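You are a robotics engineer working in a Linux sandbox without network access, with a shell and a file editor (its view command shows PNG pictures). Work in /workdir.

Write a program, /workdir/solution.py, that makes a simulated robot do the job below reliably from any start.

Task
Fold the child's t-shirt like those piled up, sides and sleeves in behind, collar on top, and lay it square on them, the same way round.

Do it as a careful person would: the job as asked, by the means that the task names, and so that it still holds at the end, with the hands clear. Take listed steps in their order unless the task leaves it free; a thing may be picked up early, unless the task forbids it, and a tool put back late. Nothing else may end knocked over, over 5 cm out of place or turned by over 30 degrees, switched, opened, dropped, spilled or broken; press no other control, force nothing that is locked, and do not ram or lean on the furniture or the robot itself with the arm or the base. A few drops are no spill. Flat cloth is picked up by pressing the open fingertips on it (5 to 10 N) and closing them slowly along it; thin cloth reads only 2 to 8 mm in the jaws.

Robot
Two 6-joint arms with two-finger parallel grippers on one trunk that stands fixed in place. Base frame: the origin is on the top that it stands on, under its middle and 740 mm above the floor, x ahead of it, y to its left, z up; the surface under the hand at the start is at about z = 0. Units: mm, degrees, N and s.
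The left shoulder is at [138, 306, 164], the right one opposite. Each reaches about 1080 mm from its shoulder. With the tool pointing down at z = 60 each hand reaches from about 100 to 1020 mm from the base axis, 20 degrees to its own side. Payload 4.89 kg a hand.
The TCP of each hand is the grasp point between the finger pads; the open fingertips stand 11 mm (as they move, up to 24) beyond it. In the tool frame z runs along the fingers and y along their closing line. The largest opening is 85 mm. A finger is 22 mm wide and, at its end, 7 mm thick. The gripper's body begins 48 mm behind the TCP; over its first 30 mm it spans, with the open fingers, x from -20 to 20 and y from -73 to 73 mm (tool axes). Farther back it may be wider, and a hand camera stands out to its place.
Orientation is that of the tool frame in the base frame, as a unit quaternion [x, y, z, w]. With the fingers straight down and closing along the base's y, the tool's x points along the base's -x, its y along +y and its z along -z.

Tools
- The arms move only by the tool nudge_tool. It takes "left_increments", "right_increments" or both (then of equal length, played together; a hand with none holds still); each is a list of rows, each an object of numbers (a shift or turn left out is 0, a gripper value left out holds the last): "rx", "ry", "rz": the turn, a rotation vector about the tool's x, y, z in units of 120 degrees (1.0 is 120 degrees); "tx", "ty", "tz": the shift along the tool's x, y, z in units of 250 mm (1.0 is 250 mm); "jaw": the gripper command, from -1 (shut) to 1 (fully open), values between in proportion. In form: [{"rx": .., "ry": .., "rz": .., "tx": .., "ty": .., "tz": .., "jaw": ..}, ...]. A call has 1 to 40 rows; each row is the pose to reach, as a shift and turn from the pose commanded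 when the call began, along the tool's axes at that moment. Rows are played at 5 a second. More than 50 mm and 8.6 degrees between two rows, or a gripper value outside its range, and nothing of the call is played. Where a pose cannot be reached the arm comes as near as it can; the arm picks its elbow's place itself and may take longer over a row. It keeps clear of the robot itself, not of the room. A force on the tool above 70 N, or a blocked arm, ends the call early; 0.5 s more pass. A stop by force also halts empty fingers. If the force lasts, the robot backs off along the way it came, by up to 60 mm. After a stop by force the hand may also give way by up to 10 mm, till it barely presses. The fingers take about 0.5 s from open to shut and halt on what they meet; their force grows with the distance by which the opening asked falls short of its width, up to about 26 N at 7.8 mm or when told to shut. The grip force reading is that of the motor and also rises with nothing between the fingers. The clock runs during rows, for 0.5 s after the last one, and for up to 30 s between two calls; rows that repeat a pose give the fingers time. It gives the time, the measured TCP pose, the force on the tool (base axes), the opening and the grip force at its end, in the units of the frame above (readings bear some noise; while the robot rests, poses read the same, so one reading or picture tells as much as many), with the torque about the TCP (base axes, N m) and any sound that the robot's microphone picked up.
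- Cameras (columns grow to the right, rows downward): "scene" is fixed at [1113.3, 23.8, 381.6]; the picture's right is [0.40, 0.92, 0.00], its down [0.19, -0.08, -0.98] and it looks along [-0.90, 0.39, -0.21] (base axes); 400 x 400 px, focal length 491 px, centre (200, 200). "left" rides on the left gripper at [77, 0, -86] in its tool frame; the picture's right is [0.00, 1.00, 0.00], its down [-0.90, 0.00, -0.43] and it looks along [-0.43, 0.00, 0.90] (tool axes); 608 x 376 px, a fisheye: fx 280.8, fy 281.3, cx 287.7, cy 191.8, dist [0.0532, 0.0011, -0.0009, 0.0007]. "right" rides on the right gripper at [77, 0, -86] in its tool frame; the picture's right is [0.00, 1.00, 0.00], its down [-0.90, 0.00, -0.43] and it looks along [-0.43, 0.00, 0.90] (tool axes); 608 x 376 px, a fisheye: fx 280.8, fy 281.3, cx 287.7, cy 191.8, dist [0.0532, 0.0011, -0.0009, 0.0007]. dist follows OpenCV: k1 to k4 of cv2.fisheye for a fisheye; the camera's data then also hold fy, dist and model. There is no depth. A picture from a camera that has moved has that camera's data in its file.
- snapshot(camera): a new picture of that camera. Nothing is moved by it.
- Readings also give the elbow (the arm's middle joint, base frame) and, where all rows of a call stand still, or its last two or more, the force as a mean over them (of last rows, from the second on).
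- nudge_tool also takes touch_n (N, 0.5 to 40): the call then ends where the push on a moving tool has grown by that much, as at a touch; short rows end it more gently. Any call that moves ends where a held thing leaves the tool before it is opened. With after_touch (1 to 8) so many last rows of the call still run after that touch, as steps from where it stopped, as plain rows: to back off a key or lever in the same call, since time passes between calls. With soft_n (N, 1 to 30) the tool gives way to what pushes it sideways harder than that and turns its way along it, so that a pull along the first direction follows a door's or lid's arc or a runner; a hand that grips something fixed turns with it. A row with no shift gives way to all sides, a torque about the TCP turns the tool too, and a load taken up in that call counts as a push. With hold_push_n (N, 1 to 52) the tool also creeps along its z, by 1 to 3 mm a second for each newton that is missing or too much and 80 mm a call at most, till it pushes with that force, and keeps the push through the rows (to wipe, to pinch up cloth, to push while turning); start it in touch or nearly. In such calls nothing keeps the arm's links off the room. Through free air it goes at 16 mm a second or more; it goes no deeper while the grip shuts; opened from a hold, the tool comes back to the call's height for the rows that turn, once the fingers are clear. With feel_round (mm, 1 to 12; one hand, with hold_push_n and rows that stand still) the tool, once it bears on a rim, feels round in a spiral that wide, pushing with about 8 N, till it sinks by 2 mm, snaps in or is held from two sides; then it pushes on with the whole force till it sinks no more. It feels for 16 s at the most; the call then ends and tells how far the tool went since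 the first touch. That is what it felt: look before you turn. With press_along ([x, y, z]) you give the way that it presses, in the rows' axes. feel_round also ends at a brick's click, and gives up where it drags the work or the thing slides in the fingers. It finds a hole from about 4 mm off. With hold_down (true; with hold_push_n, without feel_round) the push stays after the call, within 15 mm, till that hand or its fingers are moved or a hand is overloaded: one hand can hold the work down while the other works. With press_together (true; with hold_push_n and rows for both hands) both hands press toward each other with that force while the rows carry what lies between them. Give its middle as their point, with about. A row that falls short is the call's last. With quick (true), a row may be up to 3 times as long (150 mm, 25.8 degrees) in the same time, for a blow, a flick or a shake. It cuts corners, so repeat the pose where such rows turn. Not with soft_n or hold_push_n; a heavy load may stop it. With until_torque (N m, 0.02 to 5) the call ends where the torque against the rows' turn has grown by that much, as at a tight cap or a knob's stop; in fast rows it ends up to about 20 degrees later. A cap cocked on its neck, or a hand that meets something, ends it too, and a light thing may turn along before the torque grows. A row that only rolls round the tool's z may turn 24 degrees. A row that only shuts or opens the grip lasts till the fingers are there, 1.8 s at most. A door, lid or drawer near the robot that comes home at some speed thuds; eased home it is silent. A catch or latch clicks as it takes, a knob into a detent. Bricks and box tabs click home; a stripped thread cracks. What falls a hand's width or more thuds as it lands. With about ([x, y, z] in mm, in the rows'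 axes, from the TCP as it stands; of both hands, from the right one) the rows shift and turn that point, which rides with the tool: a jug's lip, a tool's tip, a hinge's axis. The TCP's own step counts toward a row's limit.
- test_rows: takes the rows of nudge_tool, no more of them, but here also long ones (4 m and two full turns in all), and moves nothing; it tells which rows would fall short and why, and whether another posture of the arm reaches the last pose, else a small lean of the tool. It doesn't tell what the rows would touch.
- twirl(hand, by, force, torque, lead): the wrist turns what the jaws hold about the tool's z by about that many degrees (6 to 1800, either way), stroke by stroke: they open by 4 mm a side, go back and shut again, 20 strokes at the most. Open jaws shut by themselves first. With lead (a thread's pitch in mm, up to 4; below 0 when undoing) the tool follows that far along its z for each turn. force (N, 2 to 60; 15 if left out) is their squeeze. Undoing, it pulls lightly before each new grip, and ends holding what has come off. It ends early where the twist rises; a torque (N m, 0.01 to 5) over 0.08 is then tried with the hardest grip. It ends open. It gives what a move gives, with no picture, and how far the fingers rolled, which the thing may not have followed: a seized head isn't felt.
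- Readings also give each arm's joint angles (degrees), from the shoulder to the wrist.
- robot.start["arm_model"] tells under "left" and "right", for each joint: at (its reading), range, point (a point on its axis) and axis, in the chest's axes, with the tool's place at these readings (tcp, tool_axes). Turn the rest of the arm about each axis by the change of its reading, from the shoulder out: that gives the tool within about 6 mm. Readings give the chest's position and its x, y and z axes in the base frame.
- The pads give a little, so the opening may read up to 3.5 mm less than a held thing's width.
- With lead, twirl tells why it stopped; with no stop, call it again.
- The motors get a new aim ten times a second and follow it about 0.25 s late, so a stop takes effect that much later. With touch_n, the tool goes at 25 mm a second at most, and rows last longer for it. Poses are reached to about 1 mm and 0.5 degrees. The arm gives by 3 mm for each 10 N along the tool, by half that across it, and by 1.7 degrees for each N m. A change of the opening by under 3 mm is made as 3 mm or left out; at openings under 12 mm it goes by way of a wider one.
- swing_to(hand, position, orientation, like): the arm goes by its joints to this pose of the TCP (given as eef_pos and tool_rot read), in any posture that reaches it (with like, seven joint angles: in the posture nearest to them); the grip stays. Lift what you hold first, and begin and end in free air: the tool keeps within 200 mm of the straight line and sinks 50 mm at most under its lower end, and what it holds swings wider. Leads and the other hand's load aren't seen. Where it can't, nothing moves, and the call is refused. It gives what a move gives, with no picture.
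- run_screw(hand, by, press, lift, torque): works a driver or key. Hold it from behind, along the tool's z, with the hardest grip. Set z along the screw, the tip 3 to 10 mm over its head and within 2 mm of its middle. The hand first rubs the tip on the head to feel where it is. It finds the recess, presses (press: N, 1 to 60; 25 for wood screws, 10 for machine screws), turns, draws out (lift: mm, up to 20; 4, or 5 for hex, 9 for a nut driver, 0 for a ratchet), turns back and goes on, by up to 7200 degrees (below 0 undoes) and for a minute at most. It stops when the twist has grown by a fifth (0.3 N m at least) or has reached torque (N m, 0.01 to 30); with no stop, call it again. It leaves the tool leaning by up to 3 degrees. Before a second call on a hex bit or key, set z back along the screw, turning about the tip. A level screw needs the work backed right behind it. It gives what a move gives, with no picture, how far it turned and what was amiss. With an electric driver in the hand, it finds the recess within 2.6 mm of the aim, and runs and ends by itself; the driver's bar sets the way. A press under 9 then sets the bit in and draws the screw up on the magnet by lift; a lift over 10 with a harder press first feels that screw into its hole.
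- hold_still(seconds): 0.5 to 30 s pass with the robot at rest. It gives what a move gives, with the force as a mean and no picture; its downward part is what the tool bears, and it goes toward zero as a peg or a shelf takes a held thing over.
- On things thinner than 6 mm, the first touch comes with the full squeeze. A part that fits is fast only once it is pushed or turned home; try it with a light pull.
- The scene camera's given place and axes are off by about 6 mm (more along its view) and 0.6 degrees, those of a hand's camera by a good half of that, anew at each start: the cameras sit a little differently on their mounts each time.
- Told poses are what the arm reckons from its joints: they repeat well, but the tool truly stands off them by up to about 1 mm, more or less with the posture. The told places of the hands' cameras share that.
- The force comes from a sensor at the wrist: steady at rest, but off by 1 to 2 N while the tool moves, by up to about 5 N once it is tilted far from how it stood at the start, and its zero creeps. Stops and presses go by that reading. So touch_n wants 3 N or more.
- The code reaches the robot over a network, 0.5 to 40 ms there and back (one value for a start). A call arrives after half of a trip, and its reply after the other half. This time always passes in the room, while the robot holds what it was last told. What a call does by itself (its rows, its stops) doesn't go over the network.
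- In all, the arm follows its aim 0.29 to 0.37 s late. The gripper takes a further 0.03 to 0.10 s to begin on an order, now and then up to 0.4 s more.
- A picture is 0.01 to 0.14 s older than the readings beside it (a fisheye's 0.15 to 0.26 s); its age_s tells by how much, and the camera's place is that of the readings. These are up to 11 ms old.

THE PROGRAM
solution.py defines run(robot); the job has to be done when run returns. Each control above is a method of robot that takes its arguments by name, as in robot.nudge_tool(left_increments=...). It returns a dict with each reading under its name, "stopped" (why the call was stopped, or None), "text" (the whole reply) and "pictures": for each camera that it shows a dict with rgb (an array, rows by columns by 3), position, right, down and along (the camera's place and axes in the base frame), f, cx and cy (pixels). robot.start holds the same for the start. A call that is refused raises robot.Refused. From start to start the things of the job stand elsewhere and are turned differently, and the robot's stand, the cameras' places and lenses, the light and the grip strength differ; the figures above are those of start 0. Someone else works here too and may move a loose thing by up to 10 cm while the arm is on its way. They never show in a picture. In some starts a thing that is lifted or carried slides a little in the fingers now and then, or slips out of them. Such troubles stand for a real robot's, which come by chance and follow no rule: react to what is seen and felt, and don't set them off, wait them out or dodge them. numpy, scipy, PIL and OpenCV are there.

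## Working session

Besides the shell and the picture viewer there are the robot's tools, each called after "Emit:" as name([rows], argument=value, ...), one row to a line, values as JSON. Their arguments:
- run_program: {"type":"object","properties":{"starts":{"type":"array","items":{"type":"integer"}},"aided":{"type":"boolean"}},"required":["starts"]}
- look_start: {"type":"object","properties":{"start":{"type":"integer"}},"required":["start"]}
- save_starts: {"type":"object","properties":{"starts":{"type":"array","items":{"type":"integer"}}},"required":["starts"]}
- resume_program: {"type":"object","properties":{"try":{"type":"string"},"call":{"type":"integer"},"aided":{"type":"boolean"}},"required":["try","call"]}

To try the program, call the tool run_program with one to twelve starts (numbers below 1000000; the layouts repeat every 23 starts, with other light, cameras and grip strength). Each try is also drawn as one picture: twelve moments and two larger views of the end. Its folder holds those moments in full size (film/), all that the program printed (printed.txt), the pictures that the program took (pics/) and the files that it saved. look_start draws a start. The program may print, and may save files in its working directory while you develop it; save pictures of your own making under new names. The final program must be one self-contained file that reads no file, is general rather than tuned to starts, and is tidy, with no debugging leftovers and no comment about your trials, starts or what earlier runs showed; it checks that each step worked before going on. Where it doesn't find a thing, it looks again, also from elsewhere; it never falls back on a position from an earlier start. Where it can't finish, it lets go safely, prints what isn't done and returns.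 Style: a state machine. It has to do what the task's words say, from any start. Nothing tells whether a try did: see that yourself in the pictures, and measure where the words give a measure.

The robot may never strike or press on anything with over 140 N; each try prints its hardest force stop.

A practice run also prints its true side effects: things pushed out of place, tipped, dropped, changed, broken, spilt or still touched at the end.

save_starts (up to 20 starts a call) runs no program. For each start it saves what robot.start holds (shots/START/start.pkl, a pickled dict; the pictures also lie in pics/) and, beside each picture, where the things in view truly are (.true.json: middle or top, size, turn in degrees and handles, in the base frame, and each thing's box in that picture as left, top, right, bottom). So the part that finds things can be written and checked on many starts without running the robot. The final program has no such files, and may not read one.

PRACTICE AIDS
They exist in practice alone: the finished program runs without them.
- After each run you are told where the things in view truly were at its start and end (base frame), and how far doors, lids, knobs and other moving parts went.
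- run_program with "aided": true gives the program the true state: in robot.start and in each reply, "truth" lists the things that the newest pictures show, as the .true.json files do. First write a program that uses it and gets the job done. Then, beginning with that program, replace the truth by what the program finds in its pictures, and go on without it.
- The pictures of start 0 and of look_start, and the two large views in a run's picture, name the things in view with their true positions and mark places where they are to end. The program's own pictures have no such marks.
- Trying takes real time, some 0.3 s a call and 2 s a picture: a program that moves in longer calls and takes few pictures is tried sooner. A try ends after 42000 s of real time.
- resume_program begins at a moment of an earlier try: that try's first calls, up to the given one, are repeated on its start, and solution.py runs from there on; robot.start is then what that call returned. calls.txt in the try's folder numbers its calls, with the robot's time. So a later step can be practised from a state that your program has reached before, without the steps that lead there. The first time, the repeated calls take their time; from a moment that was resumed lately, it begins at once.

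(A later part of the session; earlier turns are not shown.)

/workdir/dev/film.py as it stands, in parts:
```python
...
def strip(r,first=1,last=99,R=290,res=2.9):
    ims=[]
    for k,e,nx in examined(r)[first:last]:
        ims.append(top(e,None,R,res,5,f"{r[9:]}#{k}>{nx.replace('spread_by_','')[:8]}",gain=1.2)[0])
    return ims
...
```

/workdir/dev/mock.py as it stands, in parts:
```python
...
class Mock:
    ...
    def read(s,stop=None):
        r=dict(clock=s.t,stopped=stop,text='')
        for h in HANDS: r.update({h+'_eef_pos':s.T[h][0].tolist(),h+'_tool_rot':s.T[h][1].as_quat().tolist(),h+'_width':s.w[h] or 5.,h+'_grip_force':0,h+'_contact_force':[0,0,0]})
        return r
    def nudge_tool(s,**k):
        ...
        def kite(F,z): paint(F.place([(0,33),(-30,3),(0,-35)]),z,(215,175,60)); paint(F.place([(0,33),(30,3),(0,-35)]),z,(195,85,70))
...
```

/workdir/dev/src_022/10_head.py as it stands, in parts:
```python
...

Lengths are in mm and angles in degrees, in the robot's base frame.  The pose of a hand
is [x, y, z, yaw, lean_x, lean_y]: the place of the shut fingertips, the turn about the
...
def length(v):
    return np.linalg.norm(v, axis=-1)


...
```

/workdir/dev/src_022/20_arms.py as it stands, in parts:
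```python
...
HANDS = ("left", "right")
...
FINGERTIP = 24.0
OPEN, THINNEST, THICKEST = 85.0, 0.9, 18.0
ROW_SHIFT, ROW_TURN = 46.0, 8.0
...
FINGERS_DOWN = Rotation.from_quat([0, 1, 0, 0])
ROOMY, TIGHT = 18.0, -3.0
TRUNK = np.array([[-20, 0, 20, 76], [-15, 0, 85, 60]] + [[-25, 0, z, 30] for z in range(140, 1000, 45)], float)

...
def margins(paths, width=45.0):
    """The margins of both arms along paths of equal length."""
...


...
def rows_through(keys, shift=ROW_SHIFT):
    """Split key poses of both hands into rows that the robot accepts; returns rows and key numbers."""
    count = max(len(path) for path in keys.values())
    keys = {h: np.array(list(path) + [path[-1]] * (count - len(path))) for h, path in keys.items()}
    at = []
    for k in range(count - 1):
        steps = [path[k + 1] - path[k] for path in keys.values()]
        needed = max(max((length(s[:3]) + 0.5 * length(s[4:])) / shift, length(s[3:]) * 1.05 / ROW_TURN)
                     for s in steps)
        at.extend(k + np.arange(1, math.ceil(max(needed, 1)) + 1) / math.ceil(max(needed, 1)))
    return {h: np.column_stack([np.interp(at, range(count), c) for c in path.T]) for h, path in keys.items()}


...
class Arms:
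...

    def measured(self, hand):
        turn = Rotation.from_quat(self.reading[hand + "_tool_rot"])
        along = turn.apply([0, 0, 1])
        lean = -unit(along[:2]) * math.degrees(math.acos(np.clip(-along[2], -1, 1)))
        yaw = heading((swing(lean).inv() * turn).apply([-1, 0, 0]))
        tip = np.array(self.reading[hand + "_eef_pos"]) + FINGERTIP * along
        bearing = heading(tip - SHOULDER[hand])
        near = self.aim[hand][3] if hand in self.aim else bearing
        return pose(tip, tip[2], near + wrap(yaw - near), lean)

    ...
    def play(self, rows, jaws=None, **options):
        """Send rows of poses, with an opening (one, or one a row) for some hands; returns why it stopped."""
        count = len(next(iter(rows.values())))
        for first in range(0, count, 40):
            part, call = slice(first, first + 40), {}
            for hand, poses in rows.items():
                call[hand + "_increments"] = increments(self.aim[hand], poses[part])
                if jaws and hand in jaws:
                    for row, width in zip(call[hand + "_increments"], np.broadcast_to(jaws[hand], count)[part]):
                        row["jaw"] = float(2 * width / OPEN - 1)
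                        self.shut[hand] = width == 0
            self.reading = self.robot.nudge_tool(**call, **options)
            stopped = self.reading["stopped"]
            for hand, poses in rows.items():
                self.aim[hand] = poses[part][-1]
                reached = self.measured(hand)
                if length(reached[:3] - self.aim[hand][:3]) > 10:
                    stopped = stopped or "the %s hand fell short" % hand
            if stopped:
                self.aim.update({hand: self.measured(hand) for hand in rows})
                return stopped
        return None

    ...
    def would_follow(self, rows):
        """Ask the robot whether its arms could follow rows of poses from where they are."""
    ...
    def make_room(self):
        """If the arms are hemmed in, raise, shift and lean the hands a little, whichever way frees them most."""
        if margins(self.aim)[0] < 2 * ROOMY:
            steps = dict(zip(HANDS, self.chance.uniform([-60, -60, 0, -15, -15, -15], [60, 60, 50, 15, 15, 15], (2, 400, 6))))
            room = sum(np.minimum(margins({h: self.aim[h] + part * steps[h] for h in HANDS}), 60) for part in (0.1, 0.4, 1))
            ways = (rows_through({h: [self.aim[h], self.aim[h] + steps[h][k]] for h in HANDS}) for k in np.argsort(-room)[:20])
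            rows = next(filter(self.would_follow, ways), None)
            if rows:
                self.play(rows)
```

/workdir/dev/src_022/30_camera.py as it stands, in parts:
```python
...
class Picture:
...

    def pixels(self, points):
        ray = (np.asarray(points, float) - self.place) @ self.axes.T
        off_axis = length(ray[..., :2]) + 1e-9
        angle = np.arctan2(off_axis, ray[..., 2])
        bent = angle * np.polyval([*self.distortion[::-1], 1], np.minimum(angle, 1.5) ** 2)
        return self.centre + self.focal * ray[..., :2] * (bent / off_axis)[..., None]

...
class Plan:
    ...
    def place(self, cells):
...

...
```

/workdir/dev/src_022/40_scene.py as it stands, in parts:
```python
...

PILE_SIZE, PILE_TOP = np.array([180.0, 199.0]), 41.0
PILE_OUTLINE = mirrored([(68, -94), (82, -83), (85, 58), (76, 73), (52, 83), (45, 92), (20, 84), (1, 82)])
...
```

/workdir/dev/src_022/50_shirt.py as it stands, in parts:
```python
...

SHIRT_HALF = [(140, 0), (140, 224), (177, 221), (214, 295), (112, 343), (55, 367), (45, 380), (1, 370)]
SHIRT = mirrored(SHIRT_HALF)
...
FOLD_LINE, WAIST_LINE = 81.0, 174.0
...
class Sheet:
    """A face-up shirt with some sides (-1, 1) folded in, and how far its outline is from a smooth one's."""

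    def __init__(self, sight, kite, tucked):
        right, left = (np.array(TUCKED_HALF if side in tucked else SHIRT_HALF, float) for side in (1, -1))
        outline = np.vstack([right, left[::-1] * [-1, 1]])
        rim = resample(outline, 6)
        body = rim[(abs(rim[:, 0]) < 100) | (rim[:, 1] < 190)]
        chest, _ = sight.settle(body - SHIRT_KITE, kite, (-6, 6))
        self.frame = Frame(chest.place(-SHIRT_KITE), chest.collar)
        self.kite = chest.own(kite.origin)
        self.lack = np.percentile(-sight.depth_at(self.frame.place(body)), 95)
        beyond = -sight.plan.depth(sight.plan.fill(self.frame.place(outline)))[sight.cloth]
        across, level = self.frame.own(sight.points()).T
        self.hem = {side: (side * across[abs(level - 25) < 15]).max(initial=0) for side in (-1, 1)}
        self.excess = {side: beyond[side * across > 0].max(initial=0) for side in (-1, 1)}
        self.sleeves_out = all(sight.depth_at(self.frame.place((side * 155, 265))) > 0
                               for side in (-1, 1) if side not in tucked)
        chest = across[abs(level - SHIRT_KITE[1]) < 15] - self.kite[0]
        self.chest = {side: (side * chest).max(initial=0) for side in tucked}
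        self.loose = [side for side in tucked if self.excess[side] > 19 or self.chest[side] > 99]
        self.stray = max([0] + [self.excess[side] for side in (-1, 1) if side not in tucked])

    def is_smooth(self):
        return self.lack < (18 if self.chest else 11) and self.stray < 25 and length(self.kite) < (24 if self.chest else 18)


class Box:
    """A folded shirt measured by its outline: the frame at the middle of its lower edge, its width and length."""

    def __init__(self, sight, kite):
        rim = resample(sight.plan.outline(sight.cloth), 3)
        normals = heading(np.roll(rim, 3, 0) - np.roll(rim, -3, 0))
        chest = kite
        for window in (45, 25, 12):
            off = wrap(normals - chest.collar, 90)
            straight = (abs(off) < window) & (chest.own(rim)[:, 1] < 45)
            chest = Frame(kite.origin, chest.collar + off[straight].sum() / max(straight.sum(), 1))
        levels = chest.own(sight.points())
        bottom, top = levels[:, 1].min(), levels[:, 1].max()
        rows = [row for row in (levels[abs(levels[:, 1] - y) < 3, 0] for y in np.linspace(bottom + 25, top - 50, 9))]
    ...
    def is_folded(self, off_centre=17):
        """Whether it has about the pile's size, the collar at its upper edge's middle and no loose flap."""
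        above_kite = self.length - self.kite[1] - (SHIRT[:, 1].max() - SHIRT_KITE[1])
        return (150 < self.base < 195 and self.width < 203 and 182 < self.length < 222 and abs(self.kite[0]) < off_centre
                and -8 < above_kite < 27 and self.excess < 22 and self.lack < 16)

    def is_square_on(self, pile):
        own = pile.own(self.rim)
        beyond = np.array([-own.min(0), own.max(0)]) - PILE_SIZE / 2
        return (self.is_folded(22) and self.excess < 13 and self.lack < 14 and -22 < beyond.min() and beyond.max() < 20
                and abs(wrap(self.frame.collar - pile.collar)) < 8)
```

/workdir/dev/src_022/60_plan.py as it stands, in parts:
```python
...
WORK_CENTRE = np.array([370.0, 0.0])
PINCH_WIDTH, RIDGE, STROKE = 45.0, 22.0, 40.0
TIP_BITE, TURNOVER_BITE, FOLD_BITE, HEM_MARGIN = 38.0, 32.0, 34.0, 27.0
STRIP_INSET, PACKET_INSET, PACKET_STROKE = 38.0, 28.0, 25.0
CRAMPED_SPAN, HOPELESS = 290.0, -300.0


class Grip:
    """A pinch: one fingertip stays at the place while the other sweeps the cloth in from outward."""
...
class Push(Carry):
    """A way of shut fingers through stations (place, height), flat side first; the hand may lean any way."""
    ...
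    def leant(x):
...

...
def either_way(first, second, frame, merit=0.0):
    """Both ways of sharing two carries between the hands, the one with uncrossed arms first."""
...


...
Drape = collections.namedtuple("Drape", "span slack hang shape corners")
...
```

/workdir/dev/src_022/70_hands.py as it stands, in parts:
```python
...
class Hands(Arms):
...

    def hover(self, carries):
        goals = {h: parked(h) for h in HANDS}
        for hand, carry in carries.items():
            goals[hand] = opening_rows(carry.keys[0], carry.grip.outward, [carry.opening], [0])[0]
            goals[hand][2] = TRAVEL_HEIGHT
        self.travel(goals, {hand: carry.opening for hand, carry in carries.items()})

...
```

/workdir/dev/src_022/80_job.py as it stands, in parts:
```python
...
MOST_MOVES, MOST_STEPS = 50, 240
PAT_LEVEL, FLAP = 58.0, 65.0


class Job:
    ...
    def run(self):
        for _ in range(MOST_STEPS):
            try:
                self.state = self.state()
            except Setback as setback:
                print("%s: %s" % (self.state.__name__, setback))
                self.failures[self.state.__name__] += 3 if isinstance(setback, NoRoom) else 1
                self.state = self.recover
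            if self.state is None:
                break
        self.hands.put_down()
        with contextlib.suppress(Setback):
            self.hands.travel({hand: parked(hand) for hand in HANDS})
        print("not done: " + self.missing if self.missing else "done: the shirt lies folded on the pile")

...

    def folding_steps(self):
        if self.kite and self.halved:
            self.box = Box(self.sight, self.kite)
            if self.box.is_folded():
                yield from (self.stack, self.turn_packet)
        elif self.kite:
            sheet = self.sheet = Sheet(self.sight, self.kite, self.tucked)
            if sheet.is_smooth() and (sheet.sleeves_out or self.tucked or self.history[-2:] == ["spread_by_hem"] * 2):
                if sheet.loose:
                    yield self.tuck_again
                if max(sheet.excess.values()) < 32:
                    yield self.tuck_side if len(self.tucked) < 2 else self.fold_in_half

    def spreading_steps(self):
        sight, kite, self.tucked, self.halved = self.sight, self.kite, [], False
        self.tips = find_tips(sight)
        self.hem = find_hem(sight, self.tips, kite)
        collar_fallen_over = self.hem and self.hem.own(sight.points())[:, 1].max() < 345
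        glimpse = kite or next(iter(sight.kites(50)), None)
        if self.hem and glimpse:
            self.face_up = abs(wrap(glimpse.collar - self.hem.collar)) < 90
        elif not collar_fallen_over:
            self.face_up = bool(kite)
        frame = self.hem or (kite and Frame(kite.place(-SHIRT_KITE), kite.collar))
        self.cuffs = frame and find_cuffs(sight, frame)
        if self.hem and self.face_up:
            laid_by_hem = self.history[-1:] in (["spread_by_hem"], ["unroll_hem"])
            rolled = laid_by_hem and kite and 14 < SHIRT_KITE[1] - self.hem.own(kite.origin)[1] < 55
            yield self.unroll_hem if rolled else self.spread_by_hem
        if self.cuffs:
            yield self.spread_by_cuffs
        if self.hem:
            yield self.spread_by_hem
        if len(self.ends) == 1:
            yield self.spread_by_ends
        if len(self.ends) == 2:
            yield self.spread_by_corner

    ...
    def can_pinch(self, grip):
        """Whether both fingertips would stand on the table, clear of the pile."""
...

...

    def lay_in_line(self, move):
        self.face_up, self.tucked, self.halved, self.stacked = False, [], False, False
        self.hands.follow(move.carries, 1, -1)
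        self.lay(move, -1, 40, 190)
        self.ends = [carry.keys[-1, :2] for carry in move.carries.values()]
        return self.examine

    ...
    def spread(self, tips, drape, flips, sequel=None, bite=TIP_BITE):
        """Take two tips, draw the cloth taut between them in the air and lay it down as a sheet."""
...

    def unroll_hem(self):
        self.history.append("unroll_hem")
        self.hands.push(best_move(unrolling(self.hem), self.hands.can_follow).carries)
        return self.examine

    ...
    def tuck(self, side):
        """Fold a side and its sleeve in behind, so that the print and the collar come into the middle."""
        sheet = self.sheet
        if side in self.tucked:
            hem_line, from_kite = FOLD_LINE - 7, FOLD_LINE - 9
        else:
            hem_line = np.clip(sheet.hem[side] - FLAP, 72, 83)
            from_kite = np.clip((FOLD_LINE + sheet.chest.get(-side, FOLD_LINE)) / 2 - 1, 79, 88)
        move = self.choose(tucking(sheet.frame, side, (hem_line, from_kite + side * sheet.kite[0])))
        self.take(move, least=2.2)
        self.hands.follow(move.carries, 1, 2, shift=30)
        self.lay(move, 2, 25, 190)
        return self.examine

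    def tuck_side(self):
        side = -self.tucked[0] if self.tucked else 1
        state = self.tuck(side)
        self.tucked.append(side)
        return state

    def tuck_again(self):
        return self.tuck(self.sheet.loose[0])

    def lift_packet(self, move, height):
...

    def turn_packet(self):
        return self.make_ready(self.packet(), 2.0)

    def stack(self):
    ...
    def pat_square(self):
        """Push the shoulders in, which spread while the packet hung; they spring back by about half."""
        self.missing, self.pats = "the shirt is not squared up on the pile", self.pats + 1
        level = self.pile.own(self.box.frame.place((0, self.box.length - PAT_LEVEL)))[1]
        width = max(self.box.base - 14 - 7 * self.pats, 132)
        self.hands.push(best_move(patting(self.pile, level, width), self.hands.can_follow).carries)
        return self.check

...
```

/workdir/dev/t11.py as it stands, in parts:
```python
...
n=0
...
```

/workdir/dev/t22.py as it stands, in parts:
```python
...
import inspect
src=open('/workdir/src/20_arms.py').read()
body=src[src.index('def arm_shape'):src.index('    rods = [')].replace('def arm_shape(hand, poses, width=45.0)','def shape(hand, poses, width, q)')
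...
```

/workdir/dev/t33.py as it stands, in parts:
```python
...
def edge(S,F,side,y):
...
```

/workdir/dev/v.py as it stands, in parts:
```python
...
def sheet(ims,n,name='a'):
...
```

View /workdir/view/a.png

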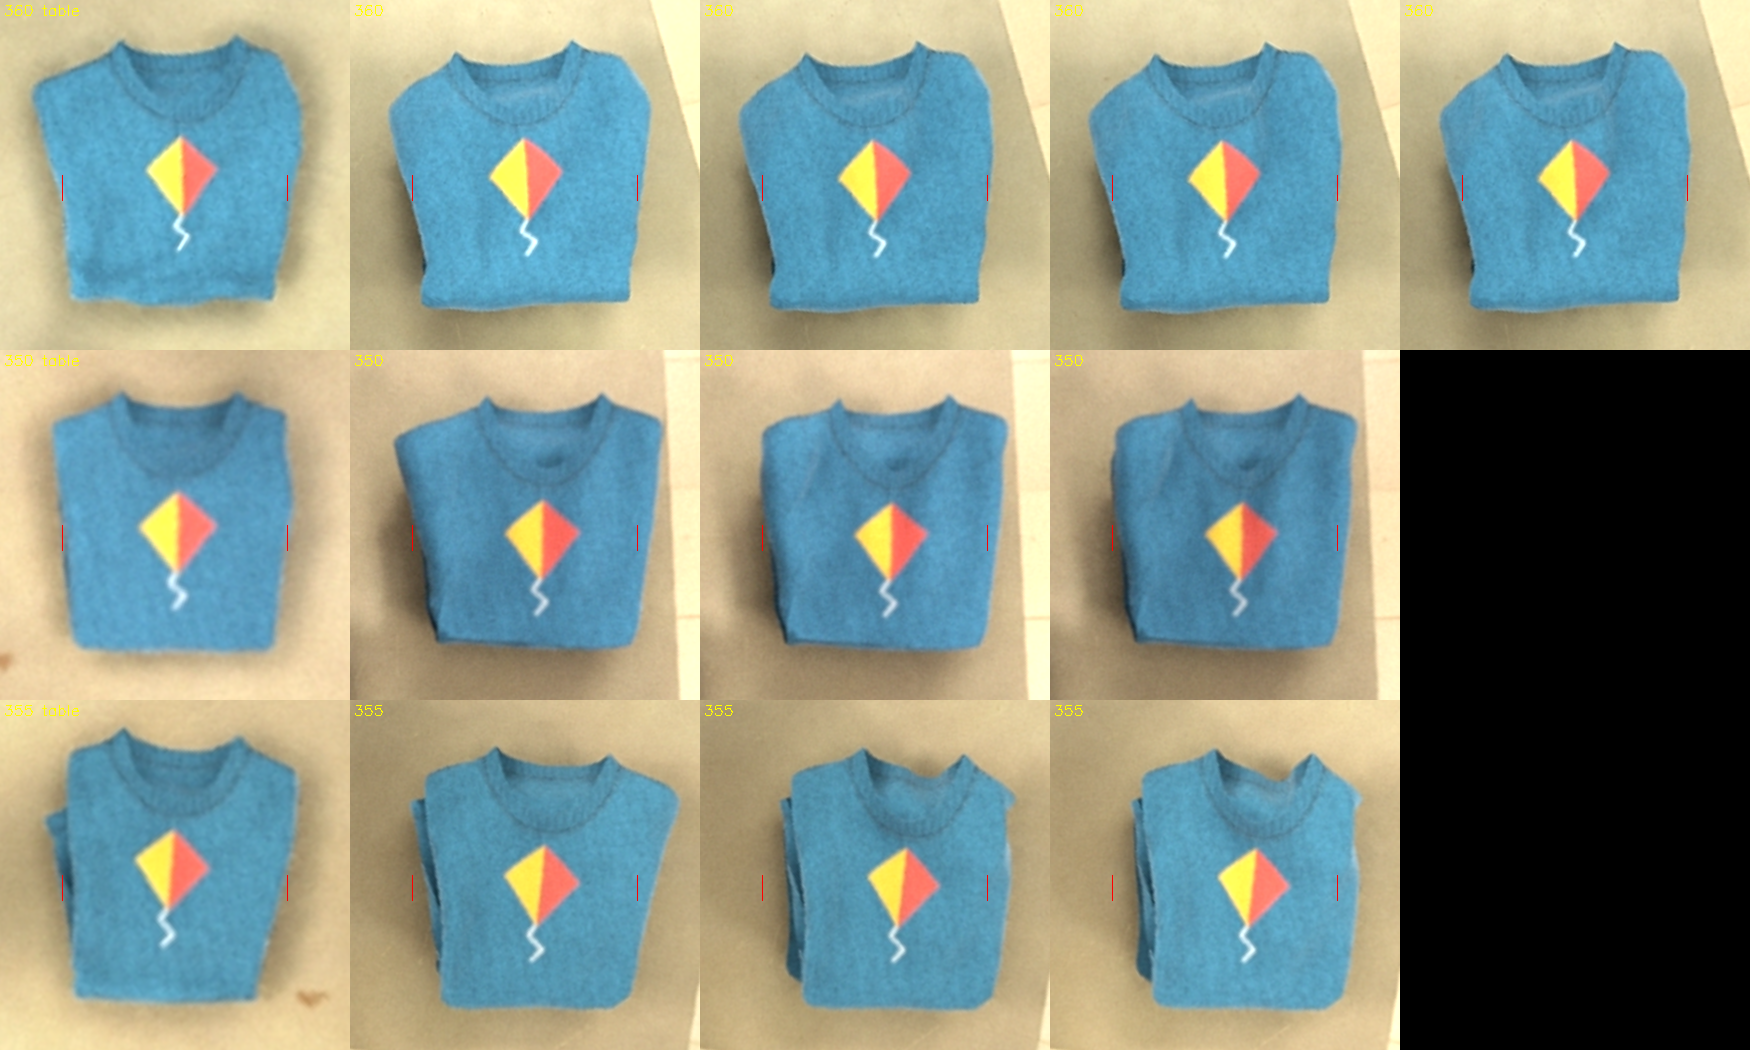

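```bash
cd /workdir; cat dev/mk.sh; python - <<'EOF'
def sub(f,a,b):
    s=open(f).read(); assert s.count(a)==1,(f,a,s.count(a)); open(f,'w').write(s.replace(a,b))
J='src/80_job.py'; A='src/20_arms.py'; S='src/50_shirt.py'; P='src/60_plan.py'; C='src/30_camera.py'; E='src/40_scene.py'; H='src/70_hands.py'
sub(J,"from_kite = np.clip((FOLD_LINE + sheet.chest.get(-side, FOLD_LINE)) / 2 - 1, 79, 88)",
      "from_kite = np.clip((FOLD_LINE + sheet.chest[-side]) / 2 - 2, 77, 86) if self.tucked else FOLD_LINE + 1")
sub(S,"150 < self.base","145 < self.base")
sub(A,"""            self.reading = self.robot.nudge_tool(**call, **options)
""","""            try:
                self.reading = self.robot.nudge_tool(**call, **options)
            except self.robot.Refused as refusal:
                return "the move was refused: %s" % refusal
""")
sub(J,"except Setback as setback:","except (Setback, ValueError) as setback:")
EOF
awk 'length>120{print FILENAME":"FNR": "$0}' src/*.py; python - <<'EOF'
import ast,glob,re
s=''.join(open(f).read() for f in sorted(glob.glob('/workdir/src/*.py'))); T=ast.parse(s)
names=[n.name for n in ast.walk(T) if isinstance(n,(ast.FunctionDef,ast.ClassDef))]+[t.id for n in T.body if isinstance(n,ast.Assign) for x in n.targets for t in ast.walk(x) if isinstance(t,ast.Name)]
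print('unused',[n for n in names if len(re.findall(r'\b%s\b'%n,s))<2])
print('attrs',[a for a in set(re.findall(r'self\.(\w+)',s)) if len(re.findall(r'\.%s\b'%a,s))<2])
print('nodoc',[n.name for n in ast.walk(T) if isinstance(n,(ast.FunctionDef,ast.ClassDef)) and not ast.get_docstring(n) and n.name!='__init__' and n.end_lineno-n.lineno>3])
EOF
```

```text
#!/bin/bash
cd /workdir; cat src/*.py "$@" > solution.py
src/20_arms.py:258:             steps = dict(zip(HANDS, self.chance.uniform([-60, -60, 0, -15, -15, -15], [60, 60, 50, 15, 15, 15], (2, 400, 6))))
src/20_arms.py:259:             room = sum(np.minimum(margins({h: self.aim[h] + part * steps[h] for h in HANDS}), 60) for part in (0.1, 0.4, 1))
src/20_arms.py:260:             ways = (rows_through({h: [self.aim[h], self.aim[h] + steps[h][k]] for h in HANDS}) for k in np.argsort(-room)[:20])
src/50_shirt.py:107:         return self.lack < (18 if self.chest else 11) and self.stray < 25 and length(self.kite) < (24 if self.chest else 18)
src/50_shirt.py:139:         return (145 < self.base < 195 and self.width < 203 and 182 < self.length < 222 and abs(self.kite[0]) < off_centre
src/60_plan.py:99:     paths = leant(optimize.minimize(cost, 0 * weights, jac=True, method="L-BFGS-B", options=dict(maxfun=80, ftol=3e-4)).x)
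src/60_plan.py:101:     pinch_lean, lean = (max(length(path[part, 4:]).max() for path in paths.values()) for part in (slice(1), slice(None)))
src/60_plan.py:313:     pair = [Push([(pile.place((side * x, level)), PILE_TOP + 3) for x in (130, width / 2 + 11, 130)]) for side in (-1, 1)]
src/80_job.py:235:         grips = [grip for grip in [*map(self.grip_at, self.tips), Grip(middle, (0, 1))] if grip and self.can_pinch(grip)]
src/80_job.py:266:         return self.spread([held, far], Drape(span, 25, 260, shape, [(10 - span / 2, 10), (105, 220)]), {False: 0, True: 0})
unused []
attrs ['fold_in_half', 'unroll_hem', 'folding_steps', 'spread_by_ends', 'see_shirt', 'recover', 'turn_packet', 'tuck_again', 'has_moved', 'spread_by_corner', 'hide_fingers', 'spreading_steps', 'tuck_side', 'pat_square']
nodoc ['measured', 'pixels', 'hide_fingers', 'hide_spheres', 'fill', 'is_square_on', 'cost', 'carry', 'hover', 'run', 'folding_steps', 'spreading_steps', 'lay_in_line', 'tuck_side']
```

```bash
cd /workdir; python - <<'EOF'
def sub(f,a,b):
    s=open(f).read(); assert s.count(a)==1,(f,a,s.count(a)); open(f,'w').write(s.replace(a,b))
D='src/10_head.py'; J='src/80_job.py'; A='src/20_arms.py'; S='src/50_shirt.py'; P='src/60_plan.py'; C='src/30_camera.py'; E='src/40_scene.py'; H='src/70_hands.py'
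sub(D,'''Lengths are in mm and angles''','''The job is a state machine (class Job).  After each step it looks at the shirt and takes the
most advanced step that the shirt is ready for, so a step that did not work is made up for:

    survey -> draw_out -> spread_by_ends -> spread_by_corner / _cuffs -> spread_by_hem
           -> tuck_side (twice) -> fold_in_half -> stack -> check <-> pat_square

Lengths are in mm and angles''')
# ---- arms
sub(A,'''ROOMY, TIGHT = 18.0, -3.0
TRUNK = np.array(''','''ROOMY, TIGHT = 18.0, -3.0  # the margin that the arms should have, and the least that they may have
# Spheres (x, y, z, radius) that cover the post between the arms.
TRUNK = np.array(''')
sub(A,"OPEN, THINNEST, THICKEST = 85.0, 0.9, 18.0","OPEN, THINNEST, THICKEST = 85.0, 0.9, 18.0  # openings: the widest, and the range that means cloth is held")
sub(A,'''    def measured(self, hand):
''','''    def measured(self, hand):
        """The pose of a hand by the last reading."""
''')
s=open(A).read(); i=s.index("        if margins(self.aim)[0] < 2 * ROOMY:")
s=s[:i]+'''        if margins(self.aim)[0] >= 2 * ROOMY:
            return
        low, high = [-60, -60, 0, -15, -15, -15], [60, 60, 50, 15, 15, 15]
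        steps = {hand: self.chance.uniform(low, high, (400, 6)) for hand in HANDS}
        room = sum(np.minimum(margins({h: self.aim[h] + part * steps[h] for h in HANDS}), 60) for part in (0.1, 0.4, 1))
        for number in np.argsort(-room)[:20]:
            rows = rows_through({h: [self.aim[h], self.aim[h] + steps[h][number]] for h in HANDS})
            if self.would_follow(rows):
                self.play(rows)
                return
'''
open(A,'w').write(s)
sub(A,'"""Split key poses of both hands into rows that the robot accepts; returns rows and key numbers."""','"""Split the key poses of some hands into rows that the robot accepts."""')
# ---- camera
sub(C,'''    def pixels(self, points):
''','''    def pixels(self, points):
        """Where points in space appear through the fisheye lens."""
''')
# ---- scene
sub(E,"PILE_SIZE, PILE_TOP =","# A folded shirt of the pile in its own frame: its size, the pile's height, its outline and the place of its print.\nPILE_SIZE, PILE_TOP =")
# ---- shirt
sub(S,"SHIRT_HALF = [","# The shirt lying flat, from the middle of its hem: its outline, the place of its print and the lines to fold it on.\nSHIRT_HALF = [")
sub(S,'''        return self.lack < (18 if self.chest else 11) and self.stray < 25 and length(self.kite) < (24 if self.chest else 18)''',
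'''        """Whether it fills its outline and has the print in its place; a tucked shirt has more leeway."""
        leeway = 7 if self.chest else 0
        return self.lack < 11 + leeway and self.stray < 25 and length(self.kite) < 18 + leeway''')
sub(S,'''        return (145 < self.base < 195 and self.width < 203 and 182 < self.length < 222 and abs(self.kite[0]) < off_centre
                and -8 < above_kite < 27 and self.excess < 22 and self.lack < 16)''',
'''        return (145 < self.base < 195 and self.width < 203 and 182 < self.length < 222
                and abs(self.kite[0]) < off_centre and -8 < above_kite < 27 and self.excess < 22 and self.lack < 16)''')
sub(S,'''    def is_square_on(self, pile):
''','''    def is_square_on(self, pile):
        """Whether it is neatly folded and lies the same way round as the pile, edge on edge."""
''')
sub(S,'''    """A face-up shirt with some sides (-1, 1) folded in, and how far its outline is from a smooth one's."""
''','''    """A face-up shirt with some sides (-1, 1) folded in, and how far its outline is from a smooth one's.

    lack and excess tell how far the cloth stays inside that outline and goes beyond it; hem and chest how far
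    each side reaches from the middle of the hem and from the print.
    """
''')
sub(S,'''    """A folded shirt measured by its outline: the frame at the middle of its lower edge, its width and length."""
''','''    """A folded shirt measured by its outline: the frame at the middle of its lower edge, its width and length.

    base is the width at the lower edge and flare how much wider it gets; lack and excess are as for a Sheet.
    """
''')
# ---- plan
sub(P,'''PINCH_WIDTH, RIDGE, STROKE = 45.0, 22.0, 40.0
TIP_BITE, TURNOVER_BITE, FOLD_BITE, HEM_MARGIN = 38.0, 32.0, 34.0, 27.0
STRIP_INSET, PACKET_INSET, PACKET_STROKE = 38.0, 28.0, 25.0
CRAMPED_SPAN, HOPELESS = 290.0, -300.0
''','''PINCH_WIDTH, RIDGE = 45.0, 22.0  # the opening at which a pinch begins, and the height of the ridge that it raises
STROKE, PACKET_STROKE = 40.0, 25.0  # how far the fingers stroke that ridge flat as they leave
TIP_BITE, TURNOVER_BITE, FOLD_BITE, HEM_MARGIN = 38.0, 32.0, 34.0, 27.0  # how far pinches lie inside an edge
STRIP_INSET, PACKET_INSET = 38.0, 28.0  # how far they lie from the sides of the tucked and of the folded shirt
CRAMPED_SPAN = 290.0  # how far apart the hands end where there is little room
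HOPELESS = -300.0  # the merit below which a move is not made
''')
sub(P,'''    paths = leant(optimize.minimize(cost, 0 * weights, jac=True, method="L-BFGS-B", options=dict(maxfun=80, ftol=3e-4)).x)
''','''    result = optimize.minimize(cost, 0 * weights, jac=True, method="L-BFGS-B", options=dict(maxfun=80, ftol=3e-4))
    paths = leant(result.x)
''')
sub(P,'''    pinch_lean, lean = (max(length(path[part, 4:]).max() for path in paths.values()) for part in (slice(1), slice(None)))
''','''    leans = np.array([length(path[:, 4:]) for path in paths.values()])
    pinch_lean, lean = leans[:, 0].max(), leans.max()
''')
sub(P,'''    pair = [Push([(pile.place((side * x, level)), PILE_TOP + 3) for x in (130, width / 2 + 11, 130)]) for side in (-1, 1)]
    return either_way(*pair, pile)
''','''    way = (130, width / 2 + 11, 130)
    pair = [Push([(pile.place((side * x, level)), PILE_TOP + 3) for x in way]) for side in (-1, 1)]
    return either_way(*pair, pile)
''')
sub(H,'''    def hover(self, carries):
''','''    def hover(self, carries):
        """Bring the hands above their grips, and park a hand that has none."""
''')
# ---- job
sub(J,"PAT_LEVEL, FLAP = 58.0, 65.0\n","FLAP = 65.0  # the width of the strip that is tucked in at the hem\nPAT_LEVEL = 58.0  # how far below the collar the sides are patted in\n")
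sub(J,'''        grips = [grip for grip in [*map(self.grip_at, self.tips), Grip(middle, (0, 1))] if grip and self.can_pinch(grip)]
''','''        grips = [*map(self.grip_at, self.tips), Grip(middle, (0, 1))]
        grips = [grip for grip in grips if grip and self.can_pinch(grip)]
''')
sub(J,'''        return self.spread([held, far], Drape(span, 25, 260, shape, [(10 - span / 2, 10), (105, 220)]), {False: 0, True: 0})
''','''        drape = Drape(span, 25, 260, shape, [(10 - span / 2, 10), (105, 220)])
        return self.spread([held, far], drape, {False: 0, True: 0})
''')
sub(J,'''    def folding_steps(self):
''','''    def folding_steps(self):
        """The folding steps that the shirt in view is ready for, best first."""
''')
sub(J,'''    def spreading_steps(self):
''','''    def spreading_steps(self):
        """The ways to spread the shirt in view out further, best first; any folds in it are given up."""
''')
sub(J,'''    def lay_in_line(self, move):
''','''    def lay_in_line(self, move):
        """Lift the shirt by one hand and lay it down stretched out."""
''')
sub(J,'''    def unroll_hem(self):
''','''    def unroll_hem(self):
        """Brush open a hem that has come to lie rolled back."""
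''')
sub(J,"they spring back by about half.","they spring back part of the way.")
sub(J,'''    def tuck_side(self):
''','''    def tuck_side(self):
        """Tuck in a side that is still open."""
''')
sub(J,'''    def tuck_again(self):
''','''    def tuck_again(self):
        """Tuck in a side once more that has come out too wide."""
''')
sub(J,'''    def turn_packet(self):
''','''    def turn_packet(self):
        """Move the folded shirt to a handier place, if the arms cannot take it to the pile from where it is."""
''')
open('dev/mk.sh','w').write('''#!/bin/bash
cd /workdir; python - "$@" <<'PY'
import glob,sys
parts=[open(f).read().strip('\\n') for f in sorted(glob.glob('src/*.py'))+sys.argv[1:]]
open('solution.py','w').write('\\n\\n\\n'.join(parts)+'\\n')
PY
''')
EOF
dev/mk.sh; awk 'length>120{print FILENAME":"FNR": "$0}' solution.py; wc -l solution.py; python -m pyflakes solution.py 2>&1 | head; python -m pycodestyle --max-line-length=120 solution.py 2>&1 | head; cd dev; (OMP_NUM_THREADS=1 python mock.py 0 0d 2>&1 | cut -c1-500) & (OMP_NUM_THREADS=1 python mock.py 6 2>&1 | cut -c1-500); wait
```

```text
1664 solution.py
python3.13: No module named pyflakes
python3.13: No module named pycodestyle
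done: the shirt lies folded on the pile
0 t=174 survey draw_out (360,-160,90 m46 l0) ends (280,40,-30 m47 l0) corner cuffs (260,80,-30 m44 l0) hem (500,-60,135 m38 l1) tuck (518,-79,134 m0 l0) tuck (519,-79,134 m0 l0) fold_in_half (440,-60,135 m26 l6) 9s stack (772,219,131 m-14 l22) check pat_square (l[0, 0]) check
done: the shirt lies folded on the pile
0 t=181 survey draw_out (360,-160,90 m46 l0) ends (280,40,-30 m47 l0) cuffs (260,-40,30 m41 l1) hem (520,120,-165 m36 l0) tuck (546,127,-164 m0 l0) tuck (546,127,-164 m0 l0) fold_in_half (440,-60,135 m22 l7) 9s stack (772,219,131 m-14 l22) check pat_square (l[0, 0]) check
done: the shirt lies folded on the pile
6 t=184 survey draw_out (320,140,-90 m41 l0) ends (260,-40,15 m40 l4) cuffs (420,-180,120 m29 l14) 12s hem (200,-160,45 m23 l21) 12s tuck (180,-178,45 m-1 l2) tuck (180,-178,44 m0 l0) fold_in_half (300,-80,45 m-18 l6) 17s stack ROOM-5:lay/lay (321,-697,41 m-45 l55) 7s check pat_square (l[29, 0]) check
```

```bash
cd /workdir && wc -l solution.py && ls && ls dev runs | head -150 && cat dev/mk.sh && cat dev/fin2.py
```

```text
1664 solution.py
dev
pics
runs
shots
solution.py
src
start0
view
dev:
b1.py
b2.py
b3.py
b4.py
b5.py
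b6.py
b7.py
base.py
e1.py
e2.py
e3.py
e4.py
film.py
fin.py
fin2.py
hooks.py
hooks_tail.py
log.py
m1.txt
m2.txt
m4.py
mk.sh
mock.py
overview.py
prof.py
reach.py
src_009
src_014
src_016
src_018
src_019
src_021
src_022
t1.py
t10.py
t11.py
t12.py
t13.py
t14.py
t15.py
t16.py
t17.py
t18.py
t19.py
t2.py
t20.py
t21.py
t22.py
t23.py
t24.py
t25.py
t26.py
t27.py
t28.py
t29.py
t3.py
t30.py
t31.py
t32.py
t33.py
t34.py
t35.py
t36.py
t37.py
t4.py
t5.py
t6.py
t7.py
t8.py
t9.py
v.py
x1.py
x2.py
x3.py

runs:
002_start1
004_start0
005_start0
005_start11
005_start23
005_start5
006_start0
006_start1
006_start17
006_start18
006_start19
006_start2
006_start22
006_start3
006_start42
006_start45
006_start5
006_start6
007_start3
008_start18
009_start115
009_start116
009_start118
009_start119
009_start120
009_start121
009_start122
009_start123
009_start124
009_start127
009_start132
009_start133
010_start132
011_start132
012_start17
012_start18
012_start19
013_start11
014_start138
014_start139
014_start142
014_start143
014_start144
014_start146
014_start147
014_start149
014_start151
014_start155
014_start156
014_start160
015_start0
015_start1
015_start2
015_start3
015_start4
015_start5
016_start161
016_start162
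016_start163
016_start164
016_start165
016_start166
016_start167
016_start170
016_start172
016_start174
016_start178
016_start179
017_start184
017_start185
017_start186
017_start187
017_start188
#!/bin/bash
cd /workdir; python - "$@" <<'PY'
import glob,sys
parts=[open(f).read().strip('\n') for f in sorted(glob.glob('src/*.py'))+sys.argv[1:]]
open('solution.py','w').write('\n\n\n'.join(parts)+'\n')
PY
from v import *
from t16 import upright
def pile_of(L,near):
    """pile frame as measured in the last stack look"""
    for e in L[::-1]:
        if e['state']=='stack' and e['hand']!='scene' and e['data']['position'][2]>380:
            S=Sight(pic(e),(450,0),800,PILE_TOP-5); P=[p for p in find_piles(S) if p[1]>.7 and length(p[0].origin-near)<60]
            if P:
                F=min(P,key=lambda p:length(p[0].origin-e['data']['position'][:2]))[0]
                return min(find_piles(Sight(pic(e),F.origin,260,PILE_TOP-5)),key=lambda p:length(p[0].origin-near))[0]
ims=[]
for s in sys.argv[2:]:
    r=f'{sys.argv[1]}_start{s}'; L=ld(r); E=[e for e in L if e['state']=='check' and e['hand']!='scene']
    if not E: continue
    e=E[-1]; import re; m=re.search(r'pile \(array\(\[ *(-?[\d.]+), *(-?[\d.]+)',open(f'/workdir/runs/{r}/dev.txt').read()); F=pile_of(L,np.array([float(m[1]),float(m[2])])); R=140; res=.7
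    im=upright(e,F,57,R,res,s,0)
    def q(p): return (int((p[0]+R)/res),int((R-p[1])/res))
    cv2.rectangle(im,q((-90,99.5)),q((90,-99.5)),(255,255,0),1)
    ims.append(im)
    S=Sight(pic(e),F.origin,260,57); S.keep_largest(); Q=F.own(S.points()); K=S.kites()[0]; B=Box(S,K)
    print(s,'pile',F.origin.round(),round(F.collar),'beyond (l,b,r,t)',np.r_[-Q.min(0)-PILE_SIZE/2,Q.max(0)-PILE_SIZE/2].round().astype(int).tolist(),'size',np.ptp(Q,axis=0).round()+2,'base %.0f kite %.0f exc %.0f lack %.0f turn %.0f'%(B.base,B.kite[0],B.excess,B.lack,wrap(B.frame.collar-F.collar)))
sheet(ims,4)
```

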